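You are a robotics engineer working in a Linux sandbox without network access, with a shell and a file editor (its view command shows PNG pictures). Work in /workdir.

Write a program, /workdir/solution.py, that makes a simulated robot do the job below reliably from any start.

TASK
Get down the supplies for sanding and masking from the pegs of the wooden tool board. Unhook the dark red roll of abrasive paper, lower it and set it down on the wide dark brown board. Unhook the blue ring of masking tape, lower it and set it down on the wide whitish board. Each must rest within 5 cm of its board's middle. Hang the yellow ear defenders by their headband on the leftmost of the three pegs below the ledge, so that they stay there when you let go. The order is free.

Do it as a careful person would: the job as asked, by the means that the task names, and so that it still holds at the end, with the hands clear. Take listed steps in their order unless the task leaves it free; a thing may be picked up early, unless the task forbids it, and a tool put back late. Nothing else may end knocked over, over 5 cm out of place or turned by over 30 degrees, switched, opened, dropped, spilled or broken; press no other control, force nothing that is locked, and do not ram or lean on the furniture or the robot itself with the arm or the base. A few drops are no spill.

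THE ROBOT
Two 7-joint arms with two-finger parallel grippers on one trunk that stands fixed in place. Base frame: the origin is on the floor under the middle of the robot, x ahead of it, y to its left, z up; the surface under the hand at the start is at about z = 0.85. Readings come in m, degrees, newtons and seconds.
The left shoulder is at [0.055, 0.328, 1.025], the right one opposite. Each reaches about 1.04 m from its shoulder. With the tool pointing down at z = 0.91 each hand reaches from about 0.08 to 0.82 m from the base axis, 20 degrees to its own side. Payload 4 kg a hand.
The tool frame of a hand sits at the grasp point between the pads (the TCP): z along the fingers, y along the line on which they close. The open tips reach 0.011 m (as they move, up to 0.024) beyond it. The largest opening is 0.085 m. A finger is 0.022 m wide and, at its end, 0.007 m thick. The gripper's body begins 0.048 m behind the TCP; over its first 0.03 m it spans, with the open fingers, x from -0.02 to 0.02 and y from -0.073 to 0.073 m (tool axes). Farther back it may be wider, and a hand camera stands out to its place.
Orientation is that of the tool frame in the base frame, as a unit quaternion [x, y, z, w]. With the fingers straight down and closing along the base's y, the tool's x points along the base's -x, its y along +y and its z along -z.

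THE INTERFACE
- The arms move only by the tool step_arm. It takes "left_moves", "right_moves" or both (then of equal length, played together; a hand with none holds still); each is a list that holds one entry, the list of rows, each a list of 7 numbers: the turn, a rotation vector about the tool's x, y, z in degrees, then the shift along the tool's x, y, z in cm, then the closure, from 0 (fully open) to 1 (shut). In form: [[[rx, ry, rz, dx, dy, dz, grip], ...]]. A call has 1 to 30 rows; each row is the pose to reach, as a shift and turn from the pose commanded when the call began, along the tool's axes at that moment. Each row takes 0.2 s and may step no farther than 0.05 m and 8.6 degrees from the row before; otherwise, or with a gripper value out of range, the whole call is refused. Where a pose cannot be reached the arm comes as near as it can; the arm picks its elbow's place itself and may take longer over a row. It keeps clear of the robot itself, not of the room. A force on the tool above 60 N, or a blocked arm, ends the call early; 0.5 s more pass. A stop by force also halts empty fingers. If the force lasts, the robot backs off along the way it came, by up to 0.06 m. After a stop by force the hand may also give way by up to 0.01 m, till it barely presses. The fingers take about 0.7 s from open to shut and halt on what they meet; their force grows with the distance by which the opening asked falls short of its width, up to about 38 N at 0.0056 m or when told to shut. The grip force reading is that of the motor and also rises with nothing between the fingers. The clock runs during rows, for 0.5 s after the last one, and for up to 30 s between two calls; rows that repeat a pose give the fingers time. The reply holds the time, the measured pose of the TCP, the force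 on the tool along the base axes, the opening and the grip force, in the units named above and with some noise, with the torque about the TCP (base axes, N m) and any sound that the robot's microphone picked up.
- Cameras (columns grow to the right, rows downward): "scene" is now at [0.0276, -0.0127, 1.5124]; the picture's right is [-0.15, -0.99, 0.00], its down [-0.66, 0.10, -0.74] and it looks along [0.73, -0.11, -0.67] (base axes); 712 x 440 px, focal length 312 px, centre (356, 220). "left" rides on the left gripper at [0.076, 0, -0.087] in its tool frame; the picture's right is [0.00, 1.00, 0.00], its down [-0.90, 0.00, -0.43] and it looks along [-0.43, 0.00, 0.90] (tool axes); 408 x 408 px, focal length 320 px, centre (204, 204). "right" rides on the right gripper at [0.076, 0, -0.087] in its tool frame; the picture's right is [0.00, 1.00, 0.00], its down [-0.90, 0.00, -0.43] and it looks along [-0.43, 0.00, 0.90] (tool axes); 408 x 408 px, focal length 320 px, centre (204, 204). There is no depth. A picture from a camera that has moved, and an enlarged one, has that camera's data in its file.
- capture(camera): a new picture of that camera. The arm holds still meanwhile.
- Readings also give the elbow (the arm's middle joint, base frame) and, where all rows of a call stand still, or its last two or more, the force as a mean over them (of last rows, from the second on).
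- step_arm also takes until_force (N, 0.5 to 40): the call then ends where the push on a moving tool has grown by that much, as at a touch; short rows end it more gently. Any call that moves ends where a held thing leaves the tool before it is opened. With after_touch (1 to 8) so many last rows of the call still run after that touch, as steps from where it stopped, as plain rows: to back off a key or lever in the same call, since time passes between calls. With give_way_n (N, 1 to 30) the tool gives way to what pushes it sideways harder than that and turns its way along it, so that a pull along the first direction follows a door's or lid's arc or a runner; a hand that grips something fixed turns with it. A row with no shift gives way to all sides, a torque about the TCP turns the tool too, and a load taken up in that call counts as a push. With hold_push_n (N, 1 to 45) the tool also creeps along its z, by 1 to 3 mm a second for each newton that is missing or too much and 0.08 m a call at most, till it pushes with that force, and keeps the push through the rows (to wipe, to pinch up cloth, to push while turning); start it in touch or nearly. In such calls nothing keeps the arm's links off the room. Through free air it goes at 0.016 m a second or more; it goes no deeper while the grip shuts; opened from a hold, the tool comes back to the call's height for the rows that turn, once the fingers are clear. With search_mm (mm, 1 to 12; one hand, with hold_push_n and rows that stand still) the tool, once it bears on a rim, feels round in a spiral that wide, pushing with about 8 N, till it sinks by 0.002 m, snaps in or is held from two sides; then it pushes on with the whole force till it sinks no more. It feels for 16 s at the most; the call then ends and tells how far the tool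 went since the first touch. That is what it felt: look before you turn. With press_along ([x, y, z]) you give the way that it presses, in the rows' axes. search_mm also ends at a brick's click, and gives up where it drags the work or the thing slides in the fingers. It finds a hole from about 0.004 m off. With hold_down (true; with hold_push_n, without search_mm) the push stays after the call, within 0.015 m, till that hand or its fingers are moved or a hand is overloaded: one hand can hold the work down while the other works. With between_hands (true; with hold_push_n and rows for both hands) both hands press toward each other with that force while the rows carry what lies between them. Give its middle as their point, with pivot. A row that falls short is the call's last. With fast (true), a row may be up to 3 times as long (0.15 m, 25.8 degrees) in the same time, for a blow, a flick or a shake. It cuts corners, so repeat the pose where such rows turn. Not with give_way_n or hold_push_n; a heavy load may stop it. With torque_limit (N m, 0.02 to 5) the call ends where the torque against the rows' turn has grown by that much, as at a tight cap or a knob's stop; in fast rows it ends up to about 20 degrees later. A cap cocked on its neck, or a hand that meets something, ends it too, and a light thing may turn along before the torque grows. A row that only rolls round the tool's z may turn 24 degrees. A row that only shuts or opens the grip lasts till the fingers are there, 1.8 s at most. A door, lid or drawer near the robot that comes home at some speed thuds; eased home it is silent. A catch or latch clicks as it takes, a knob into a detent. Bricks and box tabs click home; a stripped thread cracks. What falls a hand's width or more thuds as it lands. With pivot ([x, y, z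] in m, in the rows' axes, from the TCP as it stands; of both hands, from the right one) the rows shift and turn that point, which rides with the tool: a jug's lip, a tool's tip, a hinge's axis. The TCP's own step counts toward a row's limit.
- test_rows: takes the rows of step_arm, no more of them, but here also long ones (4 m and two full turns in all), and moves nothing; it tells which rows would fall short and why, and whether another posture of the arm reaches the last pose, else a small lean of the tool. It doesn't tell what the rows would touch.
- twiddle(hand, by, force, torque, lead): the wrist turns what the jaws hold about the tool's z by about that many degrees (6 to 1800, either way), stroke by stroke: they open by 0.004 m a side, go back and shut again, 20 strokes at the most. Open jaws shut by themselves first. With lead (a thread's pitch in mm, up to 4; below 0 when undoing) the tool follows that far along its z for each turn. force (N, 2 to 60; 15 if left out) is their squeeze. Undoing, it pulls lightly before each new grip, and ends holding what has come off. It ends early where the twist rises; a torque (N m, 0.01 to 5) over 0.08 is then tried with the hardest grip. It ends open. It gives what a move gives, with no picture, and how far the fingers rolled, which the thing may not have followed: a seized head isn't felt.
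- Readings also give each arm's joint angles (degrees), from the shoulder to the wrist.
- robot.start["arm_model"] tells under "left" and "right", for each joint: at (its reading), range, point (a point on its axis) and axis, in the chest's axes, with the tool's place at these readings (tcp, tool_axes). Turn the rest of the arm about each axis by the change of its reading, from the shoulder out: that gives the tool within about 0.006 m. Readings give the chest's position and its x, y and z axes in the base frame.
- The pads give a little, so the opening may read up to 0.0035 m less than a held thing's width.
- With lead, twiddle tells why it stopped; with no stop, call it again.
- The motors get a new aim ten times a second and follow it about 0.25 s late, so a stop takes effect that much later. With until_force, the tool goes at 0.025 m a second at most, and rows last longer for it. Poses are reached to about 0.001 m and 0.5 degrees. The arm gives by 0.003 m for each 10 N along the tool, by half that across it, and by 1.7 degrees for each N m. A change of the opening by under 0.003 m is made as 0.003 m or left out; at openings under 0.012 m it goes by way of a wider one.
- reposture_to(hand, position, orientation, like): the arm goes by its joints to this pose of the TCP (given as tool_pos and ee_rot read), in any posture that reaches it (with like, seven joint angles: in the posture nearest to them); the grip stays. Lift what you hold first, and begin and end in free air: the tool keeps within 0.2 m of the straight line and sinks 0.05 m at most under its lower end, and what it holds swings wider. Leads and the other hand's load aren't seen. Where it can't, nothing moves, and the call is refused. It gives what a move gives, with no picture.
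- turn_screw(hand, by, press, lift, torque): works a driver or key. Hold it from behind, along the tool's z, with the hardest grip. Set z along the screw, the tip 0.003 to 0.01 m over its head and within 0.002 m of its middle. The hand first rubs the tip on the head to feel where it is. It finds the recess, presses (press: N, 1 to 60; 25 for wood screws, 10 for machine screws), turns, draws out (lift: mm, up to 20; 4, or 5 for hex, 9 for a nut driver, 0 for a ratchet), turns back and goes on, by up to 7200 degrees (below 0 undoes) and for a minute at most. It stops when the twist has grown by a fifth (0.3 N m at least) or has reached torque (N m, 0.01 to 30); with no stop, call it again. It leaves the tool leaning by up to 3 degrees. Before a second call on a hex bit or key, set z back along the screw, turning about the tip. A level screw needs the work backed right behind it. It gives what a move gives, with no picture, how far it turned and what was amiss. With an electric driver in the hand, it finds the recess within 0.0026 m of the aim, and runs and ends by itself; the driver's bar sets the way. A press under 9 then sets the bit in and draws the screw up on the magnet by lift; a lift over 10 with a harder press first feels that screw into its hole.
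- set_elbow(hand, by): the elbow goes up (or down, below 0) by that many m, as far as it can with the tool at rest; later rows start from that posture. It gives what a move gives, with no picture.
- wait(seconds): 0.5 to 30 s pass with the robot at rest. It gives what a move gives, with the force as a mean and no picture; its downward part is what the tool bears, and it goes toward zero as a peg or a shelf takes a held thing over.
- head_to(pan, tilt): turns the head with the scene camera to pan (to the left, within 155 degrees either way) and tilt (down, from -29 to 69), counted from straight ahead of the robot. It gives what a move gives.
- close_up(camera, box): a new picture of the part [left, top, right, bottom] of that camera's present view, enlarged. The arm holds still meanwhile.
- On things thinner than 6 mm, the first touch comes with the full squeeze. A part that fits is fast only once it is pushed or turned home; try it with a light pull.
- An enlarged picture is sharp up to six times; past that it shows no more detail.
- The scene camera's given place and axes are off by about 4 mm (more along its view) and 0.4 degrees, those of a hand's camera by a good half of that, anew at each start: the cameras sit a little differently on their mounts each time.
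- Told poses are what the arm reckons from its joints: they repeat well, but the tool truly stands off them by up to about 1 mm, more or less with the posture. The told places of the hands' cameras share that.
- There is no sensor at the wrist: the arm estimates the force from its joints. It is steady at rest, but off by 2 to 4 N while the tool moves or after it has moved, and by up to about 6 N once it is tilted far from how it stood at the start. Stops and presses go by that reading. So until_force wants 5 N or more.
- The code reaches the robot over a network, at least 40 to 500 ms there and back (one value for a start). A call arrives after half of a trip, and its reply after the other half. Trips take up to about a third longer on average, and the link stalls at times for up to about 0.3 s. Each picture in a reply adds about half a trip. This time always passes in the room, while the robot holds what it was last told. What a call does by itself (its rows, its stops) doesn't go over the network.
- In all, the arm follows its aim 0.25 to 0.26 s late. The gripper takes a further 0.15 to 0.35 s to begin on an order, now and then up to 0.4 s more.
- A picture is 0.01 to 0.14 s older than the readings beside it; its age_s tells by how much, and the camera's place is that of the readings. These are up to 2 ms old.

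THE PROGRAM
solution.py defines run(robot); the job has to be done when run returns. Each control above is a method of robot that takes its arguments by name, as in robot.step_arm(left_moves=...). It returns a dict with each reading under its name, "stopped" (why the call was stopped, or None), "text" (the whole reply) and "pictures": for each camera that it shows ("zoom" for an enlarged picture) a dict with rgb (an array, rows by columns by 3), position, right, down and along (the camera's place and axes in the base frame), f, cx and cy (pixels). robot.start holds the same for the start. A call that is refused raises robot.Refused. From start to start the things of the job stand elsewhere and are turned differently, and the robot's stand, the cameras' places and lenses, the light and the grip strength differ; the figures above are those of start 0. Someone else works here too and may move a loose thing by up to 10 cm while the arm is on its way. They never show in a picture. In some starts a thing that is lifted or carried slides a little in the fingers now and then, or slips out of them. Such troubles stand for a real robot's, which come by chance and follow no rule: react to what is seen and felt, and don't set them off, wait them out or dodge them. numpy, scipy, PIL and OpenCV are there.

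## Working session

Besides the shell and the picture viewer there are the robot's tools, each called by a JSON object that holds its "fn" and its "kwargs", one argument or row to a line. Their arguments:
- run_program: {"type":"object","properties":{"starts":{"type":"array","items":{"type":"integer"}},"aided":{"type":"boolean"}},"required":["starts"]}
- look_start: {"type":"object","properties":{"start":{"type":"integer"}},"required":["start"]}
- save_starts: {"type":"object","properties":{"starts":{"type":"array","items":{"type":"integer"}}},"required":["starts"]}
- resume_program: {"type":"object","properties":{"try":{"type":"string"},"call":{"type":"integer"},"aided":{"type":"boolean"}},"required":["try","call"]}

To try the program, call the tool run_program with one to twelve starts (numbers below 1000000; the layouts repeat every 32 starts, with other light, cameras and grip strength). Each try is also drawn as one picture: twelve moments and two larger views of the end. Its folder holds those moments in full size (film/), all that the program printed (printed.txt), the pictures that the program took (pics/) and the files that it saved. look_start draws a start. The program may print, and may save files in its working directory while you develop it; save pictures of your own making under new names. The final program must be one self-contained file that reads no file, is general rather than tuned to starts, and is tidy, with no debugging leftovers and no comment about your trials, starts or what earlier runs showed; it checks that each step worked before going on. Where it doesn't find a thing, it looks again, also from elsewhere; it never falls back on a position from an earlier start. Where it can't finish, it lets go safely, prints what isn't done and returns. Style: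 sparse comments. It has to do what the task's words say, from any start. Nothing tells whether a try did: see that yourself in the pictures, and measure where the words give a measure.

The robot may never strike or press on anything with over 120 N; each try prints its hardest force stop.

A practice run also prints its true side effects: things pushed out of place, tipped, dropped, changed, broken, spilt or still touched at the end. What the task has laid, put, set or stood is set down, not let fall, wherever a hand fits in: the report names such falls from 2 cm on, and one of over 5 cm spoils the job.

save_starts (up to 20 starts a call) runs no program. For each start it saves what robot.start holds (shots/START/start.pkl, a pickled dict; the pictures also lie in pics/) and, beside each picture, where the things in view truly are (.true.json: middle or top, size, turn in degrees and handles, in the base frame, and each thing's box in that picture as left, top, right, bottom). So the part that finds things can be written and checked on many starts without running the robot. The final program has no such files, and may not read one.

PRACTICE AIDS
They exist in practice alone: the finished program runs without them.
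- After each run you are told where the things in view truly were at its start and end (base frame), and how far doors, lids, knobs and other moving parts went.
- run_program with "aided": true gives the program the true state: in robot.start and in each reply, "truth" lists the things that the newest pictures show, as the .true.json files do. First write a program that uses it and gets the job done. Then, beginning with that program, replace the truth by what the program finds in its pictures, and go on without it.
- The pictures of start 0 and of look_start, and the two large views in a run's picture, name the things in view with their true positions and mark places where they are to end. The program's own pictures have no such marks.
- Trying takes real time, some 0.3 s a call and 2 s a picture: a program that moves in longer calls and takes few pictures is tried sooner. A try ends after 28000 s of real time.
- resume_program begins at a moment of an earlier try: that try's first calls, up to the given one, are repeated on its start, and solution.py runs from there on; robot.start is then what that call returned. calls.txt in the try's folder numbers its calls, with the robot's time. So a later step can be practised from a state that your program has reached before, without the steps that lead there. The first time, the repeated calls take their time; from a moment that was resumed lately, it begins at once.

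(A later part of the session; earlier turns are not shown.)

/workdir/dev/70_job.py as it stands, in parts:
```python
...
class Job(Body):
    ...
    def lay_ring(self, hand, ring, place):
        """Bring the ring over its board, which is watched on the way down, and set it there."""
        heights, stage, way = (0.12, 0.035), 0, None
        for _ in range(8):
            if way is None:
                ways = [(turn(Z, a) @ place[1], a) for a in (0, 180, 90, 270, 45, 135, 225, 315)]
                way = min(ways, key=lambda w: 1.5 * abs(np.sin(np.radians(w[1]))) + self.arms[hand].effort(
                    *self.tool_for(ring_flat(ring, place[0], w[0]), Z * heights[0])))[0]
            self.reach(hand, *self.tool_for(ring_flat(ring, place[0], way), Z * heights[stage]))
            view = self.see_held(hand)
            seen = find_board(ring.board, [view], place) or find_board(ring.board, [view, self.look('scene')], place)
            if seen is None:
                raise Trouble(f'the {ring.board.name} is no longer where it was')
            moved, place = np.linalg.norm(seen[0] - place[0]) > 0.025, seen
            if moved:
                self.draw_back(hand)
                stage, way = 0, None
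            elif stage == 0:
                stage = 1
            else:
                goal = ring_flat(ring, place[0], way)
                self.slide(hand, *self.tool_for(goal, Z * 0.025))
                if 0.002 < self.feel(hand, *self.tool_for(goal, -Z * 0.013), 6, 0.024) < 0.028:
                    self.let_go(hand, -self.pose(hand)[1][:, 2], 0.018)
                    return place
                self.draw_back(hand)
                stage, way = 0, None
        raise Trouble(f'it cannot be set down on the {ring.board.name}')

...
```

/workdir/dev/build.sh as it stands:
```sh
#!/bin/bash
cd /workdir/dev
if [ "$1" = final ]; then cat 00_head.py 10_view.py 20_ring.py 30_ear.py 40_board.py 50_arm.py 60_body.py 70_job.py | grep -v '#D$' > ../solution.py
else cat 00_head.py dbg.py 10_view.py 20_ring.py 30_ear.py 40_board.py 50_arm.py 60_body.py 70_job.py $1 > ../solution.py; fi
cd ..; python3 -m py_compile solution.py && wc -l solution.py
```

```bash
cd /workdir; sed -i -E "s/measure = -\(view.warmth \+ .*/measure = -(view.warmth + 0.15 * view.light) \/ 0.15/" dev/40_board.py; sed -i 's/heights, stage, way = (0.12, 0.035), 0, None/heights, stage, way = (0.13, 0.07), 0, None/' dev/70_job.py; dev/build.sh
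```

```text
1333 solution.py
```

{"fn": "run_program", "kwargs": {
  "starts": [4,6,10,11,12,13,14,15,16,17,18,19]
}}

```text
start 4: the program ran to its end; ended at 193 s after 101 calls; force stops 0; side effects: none; picture: runs/015_start4/film.png
truly, at the start (base frame, m): abrasive roll middle [0.92, -0.35, 1.207], turned -78.0 degrees; walnut board middle [0.458, -0.545, 0.861], turned -166.0 degrees; masking tape middle [0.922, -0.1, 1.194], turned -103.0 degrees; ash board middle [0.55, -0.27, 0.86], turned -96.0 degrees; ear defenders middle [0.325, -0.124, 0.891], turned 124.0 degrees; left peg top [0.96, -0.1, 1.229], turned -90.0 degrees; drill guard middle [0.602, 0.402, 1.189], turned to 0.0 degrees (shut 0.0, open 100.0); walnut block middle [0.43, 0.28, 0.867], turned -96.0 degrees; ash block middle [0.45, 0.42, 0.867], turned -82.0 degrees; drill chuck middle [0.65, 0.4, 1.192], turned to 0.0 degrees (shut 0.0, open 360.0); walnut offcut middle [0.33, 0.22, 0.862], turned -90.0 degrees; ash offcut middle [0.265, 0.19, 0.862], turned -60.0 degrees; drill quill middle [0.65, 0.4, 1.284], slid to -0.0 (shut 0.0, open 0.06); left dowel middle [0.57, 0.1, 0.898], slid to 0.0 (shut 0.0, open 0.014); drill feed lever middle [0.674, 0.322, 1.376], turned to -0.0 degrees (shut 0.0, open 100.0); sanding block middle [0.68, -0.25, 0.865], turned -73.0 degrees
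truly, at the end (base frame, m): abrasive roll middle [0.459, -0.545, 0.89], turned -180.0 degrees; walnut board middle [0.458, -0.545, 0.861], turned -166.0 degrees; masking tape middle [0.549, -0.269, 0.882], turned -81.0 degrees; ash board middle [0.55, -0.27, 0.86], turned -96.0 degrees; ear defenders middle [0.94, -0.1, 1.143], turned -90.0 degrees; left peg top [0.96, -0.1, 1.229], turned -90.0 degrees; drill guard middle [0.602, 0.402, 1.189], turned to 0.0 degrees (shut 0.0, open 100.0); ash block middle [0.45, 0.42, 0.867], turned -82.0 degrees; drill chuck middle [0.65, 0.4, 1.192], turned to 0.0 degrees (shut 0.0, open 360.0); walnut block middle [0.43, 0.28, 0.867], turned -96.0 degrees; walnut offcut middle [0.33, 0.22, 0.862], turned -90.0 degrees; drill quill middle [0.65, 0.4, 1.284], slid to -0.0 (shut 0.0, open 0.06); ash offcut middle [0.265, 0.19, 0.862], turned -60.0 degrees
truly, parts that move: drill guard turns from 0 (shut) to 100 (open) degrees: 0 at the start, 0 to 0 on the way, 0 at the end; drill chuck turns from 0 (shut) to 360 (open) degrees: 0 at the start, 0 to 0 on the way, 0 at the end; drill quill slides from 0 (shut) to 60 (open) mm: -0 at the start, -0 to -0 on the way, -0 at the end; left dowel slides from 0 (shut) to 14 (open) mm: 0 at the start, 0 to 0 on the way, 0 at the end; drill feed lever turns from 0 (shut) to 100 (open) degrees: -0 at the start, -0 to -0 on the way, -0 at the end; middle bench drawer slides from 0 (shut) to 360 (open) mm: 0 at the start, 0 to 0 on the way, 0 at the end; left bench drawer slides from 0 (shut) to 360 (open) mm: 0 at the start, 0 to 0 on the way, 0 at the end; right dowel slides from 0 (shut) to 14 (open) mm: 0 at the start, 0 to 0 on the way, 0 at the end
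lay right 12 [ 0.3255 -0.1237  1.0147] at [ 0.3259 -0.1244  1.0146] F [2.9, -0.7, -3.0] w 0.0105 t 151.6  
held [-0.0013 -0.052   0.0155] 0.0041 [ 0.8024 -2.9538 -0.3714] 1.0
aim 0 0.0336 0.8
play right 30 [0.6122 0.0014 1.1554] at [0.6111 0.0004 1.1586] F [3.2, -0.3, -3.6] w 0.0105 t 158.4  
play right 24 [ 0.7632 -0.1424  1.255 ] at [ 0.7635 -0.1424  1.254 ] F [3.3, -1.2, -3.8] w 0.0105 t 163.8  
sweep q [ 25.  21.   0.  95. -52. -31.  80.] got [ 68.  33.  70.  96.   6. -14.  -2.]
held [ 0.0008 -0.052   0.0129] 0.0067 [0.4962 3.6374 0.906 ] 0.97
aim 0 0.0264 1.2
play right 5 [ 0.8593 -0.1426  1.2412] at [ 0.8591 -0.1427  1.2408] F [1.3, -2.6, -3.1] w 0.0105 t 165.6  
held [ 0.0007 -0.052   0.0116] 0.002 [-0.2528 -0.6453  0.1492] 0.98
aim 0 0.0263 1.2
play right 2 [ 0.8757 -0.1426  1.239 ] at [ 0.876  -0.1428  1.2384] F [3.5, -0.3, -3.6] w 0.0105 t 166.9  
play right 15 [ 0.9351 -0.1426  1.2306] at [ 0.9349 -0.1424  1.2317] F [2.1, -0.8, -4.3] w 0.0105 t 170.5  
play right 2 [ 0.9349 -0.1424  1.2317] at [ 0.9348 -0.1425  1.2315] F [2.2, -0.8, -4.4] w 0.0105 t 171.4  {'left_mean force': [-0.32, 0.63, -2.87], 'right_mean force': [2.18, -0.8, -4.42]}
play right 9 [ 0.9349 -0.1424  1.1957] at [ 0.935  -0.1425  1.2106] F [2.5, -0.5, -0.8] w 0.0105 t 173.6 stopped in row 8 (right hand): the force on the tool changed by as much as was asked; the commanded pose now l {'stopped in row 8 (right hand)': "the force on the tool changed by as much as was asked; the commanded pose now lies on the row's line, as far along as the tool got"}
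grip right 0.028499999999999998 0.0289 0.1 [0.9, -2.7, -1.9] None
play right 8 [ 0.8756 -0.1425  1.219 ] at [ 0.8754 -0.1421  1.2193] F [4.6, -1.5, -3.4] w 0.0289 t 177.4  
go right [ 0.764  -0.1001  1.1658] q [ 36.  33.   9. 100. -40. -48.  24.] got [ 36.  32.   9. 101. -40. -48.  24.] t 180.5 None
grip right 0.085 0.085 0.1 [2.2, -2.2, -2.0] None
on_peg [0.0038 0.0021 0.0024] 0.97 4.156551666508198
go right [ 0.27   -0.4454  1.18  ] q [-11. -10.  13.  91.   2.  99.  25.] got [-11. -11.  14.  91.   2.  99.  25.] t 190.8 None
board whitish board (0.8889006, array([ 0.534, -0.276,  0.87 ]), array([0.1045, 0.9945, 0.    ]))
ring masking tape 0.96 [ 0.5423 -0.279   0.8769] [-0.0009 -0.0015  1.    ]
board dark brown board (0.84985864, array([ 0.438, -0.544,  0.872]), array([0.9659, 0.2588, 0.    ]))
ring abrasive roll 0.93 [ 0.4466 -0.55    0.8915] [ 0.0181 -0.002   0.9998]
on_peg [ 0.0103 -0.0101 -0.0069] 0.98 4.297583757667242
All done.

start 6: the program ran to its end; ended at 223 s after 104 calls; force stops 0; side effects: none; picture: runs/015_start6/film.png
truly, at the start (base frame, m): abrasive roll middle [0.92, -0.25, 1.207], turned -78.0 degrees; walnut board middle [0.483, -0.413, 0.861], turned -13.0 degrees; masking tape middle [0.922, 0.0, 1.194], turned -103.0 degrees; ash board middle [0.55, -0.17, 0.86], turned -96.0 degrees; ear defenders middle [0.35, -0.239, 0.891], turned 91.0 degrees; left peg top [0.96, 0.0, 1.229], turned -90.0 degrees; walnut offcut middle [0.33, 0.32, 0.862], turned -90.0 degrees; walnut block middle [0.43, 0.38, 0.867], turned -96.0 degrees; ash offcut middle [0.265, 0.29, 0.862], turned -60.0 degrees; ash block middle [0.45, 0.52, 0.867], turned -82.0 degrees; left dowel middle [0.57, 0.2, 0.898], slid to 0.0 (shut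 0.0, open 0.014); dowelled rail middle [0.57, 0.13, 0.87], turned -90.0 degrees; felt polishing block middle [0.7, -0.32, 0.871], turned -57.0 degrees; middle bench drawer middle [0.429, -0.375, 0.695], slid to 0.0 (shut 0.0, open 0.36); sanding block middle [0.68, -0.15, 0.865], turned -73.0 degrees
truly, at the end (base frame, m): abrasive roll middle [0.487, -0.412, 0.89], turned -29.0 degrees; walnut board middle [0.483, -0.413, 0.861], turned -13.0 degrees; masking tape middle [0.552, -0.167, 0.882], turned -87.0 degrees; ash board middle [0.55, -0.17, 0.86], turned -96.0 degrees; ear defenders middle [0.935, -0.001, 1.144], turned -87.0 degrees; left peg top [0.96, 0.0, 1.229], turned -90.0 degrees; walnut offcut middle [0.33, 0.32, 0.862], turned -90.0 degrees; ash offcut middle [0.265, 0.29, 0.862], turned -60.0 degrees; walnut block middle [0.43, 0.38, 0.867], turned -96.0 degrees; ash block middle [0.45, 0.52, 0.867], turned -82.0 degrees
truly, parts that move: left dowel slides from 0 (shut) to 14 (open) mm: 0 at the start, 0 to 0 on the way, 0 at the end; middle bench drawer slides from 0 (shut) to 360 (open) mm: 0 at the start, 0 to 0 on the way, 0 at the end
8] F [-1.4, 0.8, 0.5] w 0.0112 t 173.8  
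held [-0.0032  0.0524  0.0135] 0.0101 [-3.4214 -4.2544  5.252 ] 0.99
aim 0 0.0338 1.7
play left 30 [ 0.6192 -0.3182  1.2247] at [ 0.6189 -0.3176  1.2243] F [-0.6, 2.1, 0.7] w 0.0112 t 181.2  
play left 21 [0.7613 0.034  1.2704] at [0.7617 0.0343 1.2693] F [-0.4, 3.4, 2.2] w 0.0112 t 186.2  
sweep q [ 37.  28.   0.  83. -68. -40. 105.] got [ 56.  29.  32.  84. -73. -27.  98.]
held [-0.0003  0.0524  0.0123] 0.0082 [ 1.2505  5.5233 -0.8764] 0.99
aim 0 0.026 1.9
play left 5 [0.8578 0.0348 1.2565] at [0.8581 0.0351 1.2568] F [1.1, 2.6, 2.0] w 0.0112 t 188.6  
held [-0.0002  0.0523  0.0122] 0.0008 [ 0.6676 -0.2886  0.3363] 0.99
aim 0 0.0255 1.9
play left 2 [0.8732 0.0353 1.2541] at [0.8728 0.0355 1.2534] F [0.5, 3.4, 2.7] w 0.0112 t 190.5  
play left 16 [0.9327 0.0353 1.2457] at [0.9329 0.0354 1.246 ] F [-0.3, 2.7, 1.8] w 0.0112 t 194.4  
play left 2 [0.9329 0.0354 1.246 ] at [0.9328 0.0352 1.2463] F [-0.7, 2.5, 2.2] w 0.0112 t 195.7  {'left_mean force': [-0.59, 2.66, 2.12], 'right_mean force': [-0.42, -0.21, 1.1]}
play left 10 [0.9329 0.0354 1.21  ] at [0.9329 0.035  1.2239] F [-1.1, 3.9, 4.7] w 0.0112 t 198.1 stopped in row 8 (left hand): the force on the tool changed by as much as was asked; the commanded pose now li {'stopped in row 8 (left hand)': "the force on the tool changed by as much as was asked; the commanded pose now lies on the row's line, as far along as the tool got"}
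grip left 0.029199999999999997 0.0297 0.1 [-0.3, 3.2, 4.7] None
play left 8 [0.8735 0.035  1.2323] at [0.8731 0.0346 1.2321] F [1.6, 3.6, 4.0] w 0.0297 t 202.3  
go left [ 0.7614 -0.0009  1.1731] q [ 35.  38.  -8.  88. -54. -55.  45.] got [ 35.  38.  -9.  88. -54. -55.  45.] t 207.5 None
grip left 0.085 0.0851 0.1 [-0.5, 4.8, 5.1] None
on_peg [0.0013 0.0034 0.0025] 0.95 4.8353884031106364
go left [0.4183 0.2403 1.2491] q [ -9. -20.  -6. 100. -23.  62.  34.] got [ -7. -20.  -5. 100. -22.  61.  33.] t 217.0 None
go left [0.27   0.4456 1.18  ] q [-29. -10.   0.  91.   0.  99.  29.] got [-26. -10.   3.  91.   0.  99.  28.] t 219.9 None
board whitish board (0.8871784, array([ 0.554, -0.172,  0.87 ]), array([0.1045, 0.9945, 0.    ]))
ring masking tape 0.97 [ 0.5551 -0.1667  0.8866] [-0.015   0.0003  0.9999]
board dark brown board (0.72569525, array([ 0.478, -0.412,  0.872]), array([-0.9659,  0.2588,  0.    ]))
ring abrasive roll 0.92 [ 0.4863 -0.4106  0.8976] [-0.009   0.0068  0.9999]
on_peg [0.0011 0.0035 0.0044] 0.97 3.1678561861485734
All done.

start 10: the program ran to its end; ended at 292 s after 156 calls; force stops 0; side effects: none; picture: runs/015_start10/film.png
truly, at the start (base frame, m): abrasive roll middle [0.97, -0.1, 1.207], turned -78.0 degrees; walnut board middle [0.478, -0.264, 0.861], turned -178.0 degrees; masking tape middle [0.972, 0.15, 1.194], turned -103.0 degrees; ash board middle [0.598, -0.035, 0.86], turned 88.0 degrees; ear defenders middle [0.373, 0.115, 0.891], turned 104.0 degrees; left peg top [1.01, 0.15, 1.229], turned -90.0 degrees; ash offcut middle [0.315, 0.44, 0.862], turned -60.0 degrees; walnut offcut middle [0.38, 0.47, 0.862], turned -90.0 degrees; left dowel middle [0.62, 0.35, 0.898], slid to 0.0 (shut 0.0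, open 0.014); walnut block middle [0.48, 0.53, 0.867], turned -96.0 degrees; right dowel middle [0.62, 0.21, 0.898], slid to 0.0 (shut 0.0, open 0.014); dowelled rail middle [0.62, 0.28, 0.87], turned -90.0 degrees; oak rail middle [0.57, -0.55, 0.865], turned -97.0 degrees; ash block middle [0.5, 0.67, 0.867], turned -82.0 degrees; left bench drawer middle [0.479, 0.365, 0.695], slid to 0.0 (shut 0.0, open 0.36); glue brush middle [0.67, -0.53, 0.857], turned -90.0 degrees
truly, at the end (base frame, m): abrasive roll middle [0.482, -0.261, 0.89], turned -9.0 degrees; walnut board middle [0.478, -0.264, 0.861], turned -178.0 degrees; masking tape middle [0.599, -0.031, 0.882], turned -81.0 degrees; ash board middle [0.598, -0.035, 0.86], turned 89.0 degrees; ear defenders middle [0.977, 0.151, 1.144], turned -92.0 degrees; left peg top [1.01, 0.15, 1.229], turned -90.0 degrees; ash offcut middle [0.315, 0.44, 0.862], turned -60.0 degrees; walnut offcut middle [0.38, 0.47, 0.862], turned -90.0 degrees; walnut block middle [0.48, 0.53, 0.867], turned -96.0 degrees; oak rail middle [0.57, -0.55, 0.865], turned -97.0 degrees; ash block middle [0.5, 0.67, 0.867], turned -82.0 degrees
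truly, parts that move: left dowel slides from 0 (shut) to 14 (open) mm: 0 at the start, 0 to 0 on the way, 0 at the end; right dowel slides from 0 (shut) to 14 (open) mm: 0 at the start, 0 to 0 on the way, 0 at the end; left bench drawer slides from 0 (shut) to 360 (open) mm: 0 at the start, 0 to 0 on the way, 0 at the end; middle bench drawer slides from 0 (shut) to 360 (open) mm: 0 at the start, 0 to 0 on the way, 0 at the end
eft 2 [0.9925 0.1115 1.2442] at [0.9931 0.1136 1.2472] F [1.3, -1.0, -1.5] w 0.01 t 254.9  
play left 9 [0.9238 0.1136 1.2569] at [0.923  0.1132 1.2574] F [1.2, 0.5, -1.3] w 0.01 t 257.4  
play left 5 [0.8246 0.1124 1.267 ] at [0.8245 0.113  1.2671] F [1.6, 0.4, -0.8] w 0.01 t 259.0  
held [ 0.0031 -0.0538  0.0009] 0.0019 [-0.1541 -0.319   0.4469] 0.96
aim 0 -0.0029 inf
aim 4 0.0032 inf
aim 8 0.0107 3.8
play left 5 [0.9202 0.1123 1.2535] at [0.9208 0.1116 1.2535] F [0.6, 0.3, -1.4] w 0.01 t 261.6  
held [ 0.0044 -0.0535 -0.0005] 0.0034 [ 1.5396 -0.416  -0.4825] 0.97
aim 0 0.0001 inf
aim 4 0.0065 inf
aim 8 0.0139 3.1
play left 2 [0.9348 0.1113 1.2501] at [0.9346 0.1111 1.25  ] F [-0.7, 1.9, -1.3] w 0.01 t 262.8  
play left 16 [0.9942 0.1113 1.2418] at [0.991  0.1112 1.2424] F [0.4, -0.2, -1.6] w 0.01 t 266.9 stopped in row 16 (left hand): the force on the tool changed by as much as was asked; the commanded pose now l {'stopped in row 16 (left hand)': "the force on the tool changed by as much as was asked; the commanded pose now lies on the row's line, as far along as the tool got"}
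play left 2 [0.988  0.1112 1.2428] at [0.9888 0.1115 1.243 ] F [1.0, 1.2, -1.0] w 0.01 t 268.6  
play left 10 [0.988  0.1112 1.2068] at [0.9873 0.1105 1.2191] F [0.9, 1.7, 2.0] w 0.01 t 271.1 stopped in row 10 (left hand): the force on the tool changed by as much as was asked; the commanded pose now l {'stopped in row 10 (left hand)': "the force on the tool changed by as much as was asked; the commanded pose now lies on the row's line, as far along as the tool got"}
grip left 0.027999999999999997 0.0283 0.1 [0.4, 1.0, 1.0] None
play left 8 [0.9283 0.1113 1.2274] at [0.9285 0.1113 1.2274] F [0.8, 0.9, 1.1] w 0.0283 t 275.1  
go left [0.8136 0.1509 1.17  ] q [ 27.  35.   8.  96. -31. -42.  19.] got [ 27.  34.   9.  96. -30. -42.  18.] t 279.2 None
grip left 0.085 0.0852 0.1 [0.9, 0.0, 1.4] None
on_peg [-0.006   0.0064  0.0035] 0.97 5.959058608336546
go left [0.27   0.4454 1.18  ] q [  4. -11.  25.  91.   5.  99.  21.] got [  3. -12.  24.  91.   5.  99.  21.] t 289.2 None
board whitish board (0.8997048, array([ 0.598, -0.036,  0.87 ]), array([0.0523, 0.9986, 0.    ]))
ring masking tape 0.97 [ 0.6018 -0.031   0.8806] [-0.0087  0.0007  1.    ]
board dark brown board (0.85805446, array([ 0.47 , -0.26 ,  0.872]), array([0.9986, 0.0523, 0.    ]))
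ring abrasive roll 0.93 [ 0.4786 -0.2582  0.896 ] [-0.0017  0.0019  1.    ]
on_peg [-0.0047  0.0067 -0.0015] 0.96 3.7208834858372972
All done.

start 11: the program ran to its end; ended at 223 s after 106 calls; force stops 0; side effects: none; picture: runs/015_start11/film.png
truly, at the start (base frame, m): abrasive roll middle [0.92, -0.05, 1.207], turned -78.0 degrees; walnut board middle [0.369, -0.182, 0.861], turned -82.0 degrees; masking tape middle [0.922, 0.2, 1.194], turned -103.0 degrees; ash board middle [0.55, 0.03, 0.86], turned -96.0 degrees; ear defenders middle [0.336, 0.067, 0.891], turned 102.0 degrees; left peg top [0.96, 0.2, 1.229], turned -90.0 degrees; left dowel middle [0.57, 0.4, 0.898], slid to 0.0 (shut 0.0, open 0.014); right dowel middle [0.57, 0.26, 0.898], slid to 0.0 (shut 0.0, open 0.014); dowelled rail middle [0.57, 0.33, 0.87], turned -90.0 degrees; ash offcut middle [0.265, 0.49, 0.862], turned -60.0 degrees; walnut offcut middle [0.33, 0.52, 0.862], turned -90.0 degrees; oak rail middle [0.52, -0.5, 0.865], turned -97.0 degrees; walnut block middle [0.43, 0.58, 0.867], turned -96.0 degrees; glue brush middle [0.62, -0.48, 0.857], turned -90.0 degrees; wooden mallet middle [0.7, 0.31, 0.88], turned -87.0 degrees; glue pot middle [0.7, -0.44, 0.873], turned -90.0 degrees
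truly, at the end (base frame, m): abrasive roll middle [0.369, -0.18, 0.89], turned -93.0 degrees; walnut board middle [0.369, -0.182, 0.861], turned -82.0 degrees; masking tape middle [0.55, 0.03, 0.882], turned -90.0 degrees; ash board middle [0.55, 0.03, 0.86], turned -96.0 degrees; ear defenders middle [0.934, 0.2, 1.144], turned -87.0 degrees; left peg top [0.96, 0.2, 1.229], turned -90.0 degrees; ash offcut middle [0.265, 0.49, 0.862], turned -60.0 degrees; walnut offcut middle [0.33, 0.52, 0.862], turned -90.0 degrees; walnut block middle [0.43, 0.58, 0.867], turned -96.0 degrees; oak rail middle [0.52, -0.5, 0.865], turned -97.0 degrees; drill guard middle [0.602, 0.702, 1.189], turned to 0.0 degrees (shut 0.0, open 100.0); drill stop button middle [0.584, 0.684, 1.325], slid to -0.0 (shut 0.0, open 0.004); drill start button middle [0.584, 0.716, 1.325], slid to -0.0 (shut 0.0, open 0.004); dowelled rail middle [0.57, 0.33, 0.87], turned -90.0 degrees
truly, parts that move: left dowel slides from 0 (shut) to 14 (open) mm: 0 at the start, 0 to 0 on the way, 0 at the end; right dowel slides from 0 (shut) to 14 (open) mm: 0 at the start, 0 to 0 on the way, 0 at the end; drill guard turns from 0 (shut) to 100 (open) degrees: 0 at the start, 0 to 0 on the way, 0 at the end; drill stop button slides from 0 (shut) to 4 (open) mm: -0 at the start, -0 to -0 on the way, -0 at the end; drill start button slides from 0 (shut) to 4 (open) mm: -0 at the start, -0 to -0 on the way, -0 at the end; drill chuck turns from 0 (shut) to 360 (open) degrees: 0 at the start, 0 to 0 on the way, 0 at the end; drill quill slides from 0 (shut) to 60 (open) mm: -0 at the start, -0 to -0 on the way, -0 at the end; drill feed lever turns from 0 (shut) to 100 (open) degrees: -0 at the start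, -0 to -0 on the way, -0 at the end
, -1.2] w 0.03 t 169.7  
grip left 0 0.0111 39.4 [-1.3, -0.5, -1.9] None
play left 12 [0.3778 0.0718 1.0131] at [0.3783 0.0714 1.0121] F [-0.9, -1.1, -3.8] w 0.0111 t 174.9  
held [-0.0039  0.0521  0.0125] 0.0074 [-2.1422 -2.4725  2.3519] 0.99
aim 0 0.0276 0.6
play left 30 [0.6726 0.0506 1.1592] at [0.6709 0.0489 1.1616] F [0.7, -0.7, -3.4] w 0.0111 t 182.4  
play left 18 [0.7657 0.2327 1.2674] at [0.7681 0.2316 1.2658] F [-0.8, -1.4, -4.1] w 0.0111 t 186.8  
sweep q [ 14.  17.   0.  98. -35. -24.  79.] got [  3.  18. -13.  97. -40. -25.  87.]
held [-0.0026  0.0521  0.0156] 0.0059 [-0.2679  2.6939 -0.9712] 0.99
aim 0 0.0259 0.9
play left 5 [0.8566 0.2324 1.2546] at [0.8567 0.2333 1.2551] F [-0.5, -2.0, -1.0] w 0.0111 t 189.0  
held [-0.0027  0.0521  0.0168] 0.0023 [0.8737 1.0344 0.2274] 0.99
aim 0 0.0244 1.1
play left 2 [0.8711 0.2324 1.2528] at [0.8708 0.2314 1.2527] F [-0.8, -2.4, -2.0] w 0.0111 t 190.7  
play left 16 [0.9306 0.2324 1.2444] at [0.9305 0.2328 1.2437] F [-2.5, -1.3, -2.7] w 0.0111 t 194.7  
play left 2 [0.9305 0.2328 1.2437] at [0.9303 0.2332 1.2436] F [-2.5, -1.0, -3.2] w 0.0111 t 195.8  {'left_mean force': [-2.53, -0.7, -3.2], 'right_mean force': [-0.51, -0.23, 0.05]}
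play left 9 [0.9305 0.2328 1.2077] at [0.9305 0.2336 1.2226] F [-0.8, 0.4, 0.9] w 0.0111 t 198.2 stopped in row 8 (left hand): the force on the tool changed by as much as was asked; the commanded pose now li {'stopped in row 8 (left hand)': "the force on the tool changed by as much as was asked; the commanded pose now lies on the row's line, as far along as the tool got"}
grip left 0.0291 0.0297 0.0 [-1.6, -0.1, -0.1] None
play left 8 [0.8714 0.2327 1.2313] at [0.872  0.2337 1.2306] F [0.1, -1.7, -1.7] w 0.0297 t 203.1  
go left [0.7633 0.2002 1.168 ] q [ 11.  28. -10. 108. -26. -51.  22.] got [ 10.  29. -11. 108. -26. -51.  22.] t 208.2 None
grip left 0.085 0.0853 0.1 [-1.2, -2.4, -0.6] None
on_peg [-0.0002  0.0021  0.0034] 0.97 4.330107031268375
go left [0.27   0.4456 1.18  ] q [-11. -10.  13.  91.   2.  99.  25.] got [-13. -10.  12.  91.   2.  99.  25.] t 219.3 None
board whitish board (0.89766985, array([0.55 , 0.032, 0.87 ]), array([0.1045, 0.9945, 0.    ]))
ring masking tape 0.97 [0.5492 0.0326 0.889 ] [-0.0129 -0.0059  0.9999]
board dark brown board (0.939783, array([ 0.362, -0.18 ,  0.872]), array([-0.1564,  0.9877,  0.    ]))
ring abrasive roll 0.92 [ 0.3627 -0.1758  0.9035] [-0.0047  0.0083  1.    ]
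on_peg [-0.0031  0.0012  0.011 ] 0.97 2.41037435895525
All done.

start 12: the program ran to its end; ended at 185 s after 100 calls; force stops 0; side effects: none; picture: runs/015_start12/film.png
truly, at the start (base frame, m): abrasive roll middle [0.97, 0.0, 1.207], turned -78.0 degrees; walnut board middle [0.417, -0.225, 0.861], turned 19.0 degrees; masking tape middle [0.972, 0.25, 1.194], turned -103.0 degrees; ash board middle [0.519, 0.05, 0.86], turned 168.0 degrees; ear defenders middle [0.443, 0.294, 0.891], turned -99.0 degrees; left peg top [1.01, 0.25, 1.229], turned -90.0 degrees; right dowel middle [0.62, 0.31, 0.898], slid to 0.0 (shut 0.0, open 0.014); ash offcut middle [0.315, 0.54, 0.862], turned -60.0 degrees; oak rail middle [0.57, -0.45, 0.865], turned -97.0 degrees; walnut offcut middle [0.38, 0.57, 0.862], turned -90.0 degrees; left dowel middle [0.62, 0.45, 0.898], slid to 0.0 (shut 0.0, open 0.014); dowelled rail middle [0.62, 0.38, 0.87], turned -90.0 degrees; walnut block middle [0.48, 0.63, 0.867], turned -96.0 degrees; glue brush middle [0.67, -0.43, 0.857], turned -90.0 degrees
truly, at the end (base frame, m): abrasive roll middle [0.417, -0.222, 0.89], turned 6.0 degrees; walnut board middle [0.417, -0.225, 0.861], turned 19.0 degrees; masking tape middle [0.518, 0.053, 0.882], turned 172.0 degrees; ash board middle [0.519, 0.05, 0.86], turned 168.0 degrees; ear defenders middle [0.988, 0.249, 1.144], turned -89.0 degrees; left peg top [1.01, 0.25, 1.229], turned -90.0 degrees; ash offcut middle [0.315, 0.54, 0.862], turned -60.0 degrees; walnut offcut middle [0.38, 0.57, 0.862], turned -90.0 degrees; walnut block middle [0.48, 0.63, 0.867], turned -96.0 degrees; oak rail middle [0.57, -0.45, 0.865], turned -97.0 degrees
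truly, parts that move: right dowel slides from 0 (shut) to 14 (open) mm: 0 at the start, 0 to 0 on the way, 0 at the end; left dowel slides from 0 (shut) to 14 (open) mm: 0 at the start, 0 to 0 on the way, 0 at the end; middle bench drawer slides from 0 (shut) to 360 (open) mm: 0 at the start, 0 to 0 on the way, 0 at the end; left bench drawer slides from 0 (shut) to 360 (open) mm: 0 at the start, 0 to 0 on the way, 0 at the end; drill guard turns from 0 (shut) to 100 (open) degrees: 0 at the start, 0 to 0 on the way, 0 at the end; drill feed lever turns from 0 (shut) to 100 (open) degrees: -0 at the start, -0 to -0 on the way, -0 at the end
112 20.2 [1.1, 2.9, 2.4] None
play left 12 [0.5    0.3151 1.0127] at [0.5003 0.3151 1.0128] F [2.1, 3.8, -1.4] w 0.0112 t 149.0  
held [-0.004   0.0515  0.0181] 0.0105 [ 4.3735 -2.5393  2.5142] 0.99
aim 0 0.0223 0.9
play left 8 [0.6184 0.3616 1.0592] at [0.619  0.3623 1.0594] F [-0.4, 2.9, -0.2] w 0.0112 t 151.4  
sweep q [-2. 24. -3. 75.  8. 67. 51.] got [ 1. 24.  1. 75.  6. 67. 53.]
play left 20 [0.8154 0.2807 1.2691] at [0.8152 0.2807 1.2693] F [2.1, 2.4, 2.7] w 0.0112 t 155.9  
sweep q [ 3. 21. -0. 87. 13. -9. 34.] got [ 1. 21. -3. 87.  6. -9. 42.]
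held [-0.0002  0.052   0.0111] 0.0126 [-3.7106  2.6454 -2.7459] 0.99
aim 0 0.0229 0.9
play left 5 [0.9131 0.2806 1.2545] at [0.9129 0.2798 1.2548] F [-1.7, 1.5, 1.4] w 0.0112 t 157.7  
held [0.     0.052  0.0128] 0.0023 [0.5304 0.4116 0.1727] 0.99
aim 0 0.0223 0.9
play left 2 [0.9267 0.2809 1.2525] at [0.9269 0.282  1.2523] F [-0.3, 2.6, 2.3] w 0.0112 t 158.8  
play left 15 [0.9861 0.2809 1.2441] at [0.9853 0.2808 1.2447] F [0.2, 3.8, 0.7] w 0.0112 t 163.2  
play left 2 [0.9853 0.2808 1.2447] at [0.9854 0.2809 1.2442] F [0.0, 3.8, 0.5] w 0.0112 t 164.1  {'left_mean force': [0.06, 3.78, 0.54], 'right_mean force': [-1.3, 0.37, 1.53]}
play left 9 [0.9853 0.2808 1.2087] at [0.9856 0.2814 1.2241] F [0.4, 1.7, 5.4] w 0.0112 t 166.2 stopped in row 8 (left hand): the force on the tool changed by as much as was asked; the commanded pose now li {'stopped in row 8 (left hand)': "the force on the tool changed by as much as was asked; the commanded pose now lies on the row's line, as far along as the tool got"}
grip left 0.029199999999999997 0.0288 0.0 [1.3, 4.5, 4.3] None
play left 8 [0.9261 0.2804 1.2316] at [0.9267 0.2807 1.231 ] F [-1.1, 2.5, 3.1] w 0.0288 t 170.7  
go left [0.8127 0.2475 1.1689] q [ 11.  32.   0. 101. -15. -44.  11.] got [ 10.  32.  -0. 101. -15. -44.  11.] t 173.4 None
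grip left 0.085 0.0851 0.0 [-0.2, 0.4, 5.7] None
on_peg [0.004  0.0002 0.0029] 0.96 5.296639977891832
go left [0.27   0.4455 1.18  ] q [-29. -10.  -0.  91.  -0.  99.  29.] got [-25. -10.   3.  91.   0.  99.  28.] t 183.3 None
board whitish board (0.9301426, array([0.518, 0.044, 0.87 ]), array([-0.9781,  0.2079,  0.    ]))
ring masking tape 0.96 [0.5216 0.0483 0.8769] [-0.0071 -0.0039  1.    ]
board dark brown board (0.95976007, array([ 0.41 , -0.224,  0.872]), array([0.9511, 0.309 , 0.    ]))
ring abrasive roll 0.92 [ 0.4156 -0.2259  0.8904] [-0.0052 -0.0064  1.    ]
on_peg [ 0.0093 -0.0046 -0.004 ] 0.98 3.3014676384386608
All done.

start 13: the program ran to its end; ended at 200 s after 99 calls; force stops 0; side effects: none; picture: runs/015_start13/film.png
truly, at the start (base frame, m): abrasive roll middle [0.92, -0.05, 1.207], turned -78.0 degrees; walnut board middle [0.331, -0.304, 0.861], turned 70.0 degrees; masking tape middle [0.922, 0.2, 1.194], turned -103.0 degrees; ash board middle [0.538, 0.062, 0.86], turned -96.0 degrees; ear defenders middle [0.308, 0.21, 0.891], turned -179.0 degrees; left peg top [0.96, 0.2, 1.229], turned -90.0 degrees; left dowel middle [0.57, 0.4, 0.898], slid to 0.0 (shut 0.0, open 0.014); right dowel middle [0.57, 0.26, 0.898], slid to 0.0 (shut 0.0, open 0.014); dowelled rail middle [0.57, 0.33, 0.87], turned -90.0 degrees; ash offcut middle [0.265, 0.49, 0.862], turned -60.0 degrees; walnut offcut middle [0.33, 0.52, 0.862], turned -90.0 degrees; oak rail middle [0.52, -0.5, 0.865], turned -97.0 degrees; walnut block middle [0.43, 0.58, 0.867], turned -96.0 degrees; glue brush middle [0.62, -0.48, 0.857], turned -90.0 degrees; wooden mallet middle [0.7, 0.31, 0.88], turned -87.0 degrees; glue pot middle [0.7,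 -0.44, 0.873], turned -90.0 degrees
truly, at the end (base frame, m): abrasive roll middle [0.334, -0.304, 0.89], turned -120.0 degrees; walnut board middle [0.331, -0.304, 0.861], turned 70.0 degrees; masking tape middle [0.542, 0.064, 0.882], turned -87.0 degrees; ash board middle [0.538, 0.062, 0.86], turned -96.0 degrees; ear defenders middle [0.938, 0.198, 1.144], turned -88.0 degrees; left peg top [0.96, 0.2, 1.229], turned -90.0 degrees; ash offcut middle [0.265, 0.49, 0.862], turned -60.0 degrees; walnut offcut middle [0.33, 0.52, 0.862], turned -90.0 degrees; walnut block middle [0.43, 0.58, 0.867], turned -96.0 degrees; oak rail middle [0.52, -0.5, 0.865], turned -97.0 degrees; drill guard middle [0.602, 0.702, 1.189], turned to 0.0 degrees (shut 0.0, open 100.0); drill stop button middle [0.584, 0.684, 1.325], slid to -0.0 (shut 0.0, open 0.004); drill start button middle [0.584, 0.716, 1.325], slid to -0.0 (shut 0.0, open 0.004); dowelled rail middle [0.57, 0.33, 0.87], turned -90.0 degrees
truly, parts that move: left dowel slides from 0 (shut) to 14 (open) mm: 0 at the start, 0 to 0 on the way, 0 at the end; right dowel slides from 0 (shut) to 14 (open) mm: 0 at the start, 0 to 0 on the way, 0 at the end; drill guard turns from 0 (shut) to 100 (open) degrees: 0 at the start, 0 to 0 on the way, 0 at the end; drill stop button slides from 0 (shut) to 4 (open) mm: -0 at the start, -0 to -0 on the way, -0 at the end; drill start button slides from 0 (shut) to 4 (open) mm: -0 at the start, -0 to -0 on the way, -0 at the end; middle bench drawer slides from 0 (shut) to 360 (open) mm: 0 at the start, 0 to 0 on the way, 0 at the end; left bench drawer slides from 0 (shut) to 360 (open) mm: 0 at the start, 0 to 0 on the way, 0 at the end; drill feed lever turns from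 0 (shut) to 100 (open) degrees: -0 at the start, -0 to -0 on the way, -0 at the end
lay left 12 [0.424  0.137  1.0133] at [0.4249 0.1366 1.0126] F [-0.9, 0.2, -2.7] w 0.0112 t 156.6  
held [-0.0017  0.0519  0.0137] 0.0055 [-1.6858 -3.5545  1.7055] 0.97
aim 0 0.0293 0.5
play left 13 [0.577  0.0837 1.1028] at [0.5762 0.0827 1.1026] F [-0.9, -0.5, -1.1] w 0.0112 t 160.3  
sweep q [28. 13.  2. 91.  2. 42. 91.] got [30. 13.  5. 91.  1. 42. 92.]
play left 22 [0.7717 0.232  1.2624] at [0.7711 0.2324 1.2623] F [-2.9, 0.6, -0.5] w 0.0112 t 165.4  
sweep q [ 12.  18.   0.  98. -27. -24.  72.] got [ 14.  18.   2.  98. -27. -24.  72.]
held [-0.0014  0.0519  0.0192] 0.0092 [ 0.9869  4.0108 -0.3111] 0.99
aim 0 0.0254 0.7
play left 5 [0.8613 0.2314 1.2506] at [0.8603 0.2309 1.2512] F [-1.4, 1.0, -0.7] w 0.0112 t 168.4  
held [-0.0014  0.0519  0.0197] 0.0008 [-0.2217  0.2083  0.2135] 0.99
aim 0 0.0258 0.8
play left 2 [0.8755 0.2314 1.2484] at [0.8771 0.2316 1.2475] F [-1.8, 0.1, 0.6] w 0.0112 t 170.7  
play left 15 [0.9349 0.2314 1.2401] at [0.9347 0.2313 1.2406] F [-1.8, 0.8, 0.4] w 0.0112 t 174.4  
play left 2 [0.9347 0.2313 1.2406] at [0.9345 0.2314 1.2408] F [-1.8, 0.8, 0.4] w 0.0112 t 175.6  {'left_mean force': [-1.81, 0.8, 0.32], 'right_mean force': [-2.47, 1.75, 0.13]}
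play left 10 [0.9347 0.2313 1.2046] at [0.9346 0.232  1.2203] F [-2.3, 1.9, 3.6] w 0.0112 t 177.9 stopped in row 8 (left hand): the force on the tool changed by as much as was asked; the commanded pose now li {'stopped in row 8 (left hand)': "the force on the tool changed by as much as was asked; the commanded pose now lies on the row's line, as far along as the tool got"}
grip left 0.029199999999999997 0.0296 0.0 [-2.5, 1.7, 3.2] None
play left 8 [0.8752 0.2316 1.2285] at [0.8752 0.2316 1.2293] F [-1.3, 1.4, 2.9] w 0.0296 t 182.2  
go left [0.7702 0.1982 1.1643] q [ 11.  29. -10. 107. -26. -51.  22.] got [ 12.  30.  -9. 107. -26. -51.  21.] t 186.1 None
grip left 0.085 0.0853 0.1 [-1.5, 2.4, 2.7] None
on_peg [ 0.0045 -0.0032  0.0031] 0.96 5.354917634966981
go left [0.27   0.4456 1.18  ] q [-29. -10.  -0.  91.   0.  99.  29.] got [-25. -10.   4.  91.   0.  99.  28.] t 197.1 None
board whitish board (0.9189354, array([0.534, 0.064, 0.87 ]), array([0.1045, 0.9945, 0.    ]))
ring masking tape 0.97 [0.5438 0.0645 0.882 ] [-0.008   0.0024  1.    ]
board dark brown board (0.97585547, array([ 0.326, -0.3  ,  0.872]), array([0.3584, 0.9336, 0.    ]))
ring abrasive roll 0.91 [ 0.3323 -0.3022  0.8955] [-0.0013  0.0066  1.    ]
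on_peg [-0.0035 -0.0006  0.0059] 0.98 2.991133308944525
All done.

start 14: the program ran to its end; ended at 194 s after 100 calls; force stops 0; side effects: none; picture: runs/015_start14/film.png
truly, at the start (base frame, m): abrasive roll middle [0.92, -0.05, 1.207], turned -78.0 degrees; walnut board middle [0.372, -0.267, 0.861], turned 94.0 degrees; masking tape middle [0.922, 0.2, 1.194], turned -103.0 degrees; ash board middle [0.545, -0.01, 0.86], turned 89.0 degrees; ear defenders middle [0.377, -0.002, 0.891], turned 166.0 degrees; left peg top [0.96, 0.2, 1.229], turned -90.0 degrees; left dowel middle [0.57, 0.4, 0.898], slid to 0.0 (shut 0.0, open 0.014); right dowel middle [0.57, 0.26, 0.898], slid to 0.0 (shut 0.0, open 0.014); dowelled rail middle [0.57, 0.33, 0.87], turned -90.0 degrees; ash offcut middle [0.265, 0.49, 0.862], turned -60.0 degrees; walnut offcut middle [0.33, 0.52, 0.862], turned -90.0 degrees; oak rail middle [0.52, -0.5, 0.865], turned -97.0 degrees; walnut block middle [0.43, 0.58, 0.867], turned -96.0 degrees; glue brush middle [0.62, -0.48, 0.857], turned -90.0 degrees; wooden mallet middle [0.7, 0.31, 0.88], turned -87.0 degrees; glue pot middle [0.7, -0.44, 0.873], turned -90.0 degrees
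truly, at the end (base frame, m): abrasive roll middle [0.372, -0.266, 0.89], turned -98.0 degrees; walnut board middle [0.372, -0.267, 0.861], turned 94.0 degrees; masking tape middle [0.547, -0.008, 0.882], turned -80.0 degrees; ash board middle [0.545, -0.01, 0.86], turned 89.0 degrees; ear defenders middle [0.939, 0.2, 1.144], turned -90.0 degrees; left peg top [0.96, 0.2, 1.229], turned -90.0 degrees; ash offcut middle [0.265, 0.49, 0.862], turned -60.0 degrees; walnut offcut middle [0.33, 0.52, 0.862], turned -90.0 degrees; walnut block middle [0.43, 0.58, 0.867], turned -96.0 degrees; oak rail middle [0.52, -0.5, 0.865], turned -97.0 degrees; left dowel middle [0.57, 0.4, 0.898], slid to 0.0 (shut 0.0, open 0.014); drill guard middle [0.602, 0.702, 1.189], turned to 0.0 degrees (shut 0.0, open 100.0); dowelled rail middle [0.57, 0.33, 0.87], turned -90.0 degrees
truly, parts that move: left dowel slides from 0 (shut) to 14 (open) mm: 0 at the start, 0 to 0 on the way, 0 at the end; right dowel slides from 0 (shut) to 14 (open) mm: 0 at the start, 0 to 0 on the way, 0 at the end; drill guard turns from 0 (shut) to 100 (open) degrees: 0 at the start, 0 to 0 on the way, 0 at the end; drill chuck turns from 0 (shut) to 360 (open) degrees: 0 at the start, 0 to 0 on the way, 0 at the end; drill quill slides from 0 (shut) to 60 (open) mm: -0 at the start, -0 to -0 on the way, -0 at the end; drill feed lever turns from 0 (shut) to 100 (open) degrees: -0 at the start, -0 to -0 on the way, -0 at the end
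.3, 0.0, 0.6] w 0.0296 t 149.6  
grip left 0 0.0109 22.2 [0.9, -0.2, 0.4] None
play left 12 [ 0.4079 -0.0689  1.0131] at [ 0.4073 -0.0678  1.0134] F [1.3, -0.5, -3.8] w 0.0109 t 154.3  
held [ 0.0058 -0.0508 -0.0033] 0.0342 [14.6453  6.5537  5.2064] 0.93
aim 0 0.0315 0.3
play left 30 [0.7768 0.1269 1.2264] at [0.7763 0.1257 1.2289] F [0.8, -0.6, 0.5] w 0.0109 t 161.3  
play left 6 [0.7773 0.1669 1.262 ] at [0.7775 0.1676 1.2612] F [1.8, -2.3, 1.2] w 0.0109 t 163.2  
sweep q [ 12.  21.  -0.  98.   4. -29. -60.] got [ -5.  23. -23.  97.  -5. -29. -43.]
held [-0.0018 -0.0533  0.0177] 0.0367 [-13.1837  -5.9945  -7.4957] 0.99
aim 0 0.0262 0.9
play left 5 [0.8627 0.1656 1.2524] at [0.8625 0.1649 1.2527] F [1.6, -0.9, -1.5] w 0.0109 t 165.3  
held [-0.0032 -0.0531  0.0203] 0.0045 [-1.6197  0.4443 -0.425 ] 0.99
aim 0 0.024 1.1
play left 2 [0.8765 0.1662 1.2515] at [0.8768 0.1669 1.2517] F [-0.1, -0.4, 0.0] w 0.0109 t 166.7  
play left 15 [0.936  0.1662 1.2431] at [0.9359 0.1659 1.2421] F [1.2, -0.6, -0.7] w 0.0109 t 170.4  
play left 2 [0.9359 0.1659 1.2421] at [0.9357 0.1657 1.2424] F [0.9, -0.7, -1.1] w 0.0109 t 171.5  {'left_mean force': [0.93, -0.81, -0.93], 'right_mean force': [-1.47, -1.6, -0.9]}
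play left 10 [0.9359 0.1659 1.2061] at [0.9366 0.1658 1.2216] F [0.3, 0.1, 1.5] w 0.0109 t 173.9 stopped in row 9 (left hand): the force on the tool changed by as much as was asked; the commanded pose now li {'stopped in row 9 (left hand)': "the force on the tool changed by as much as was asked; the commanded pose now lies on the row's line, as far along as the tool got"}
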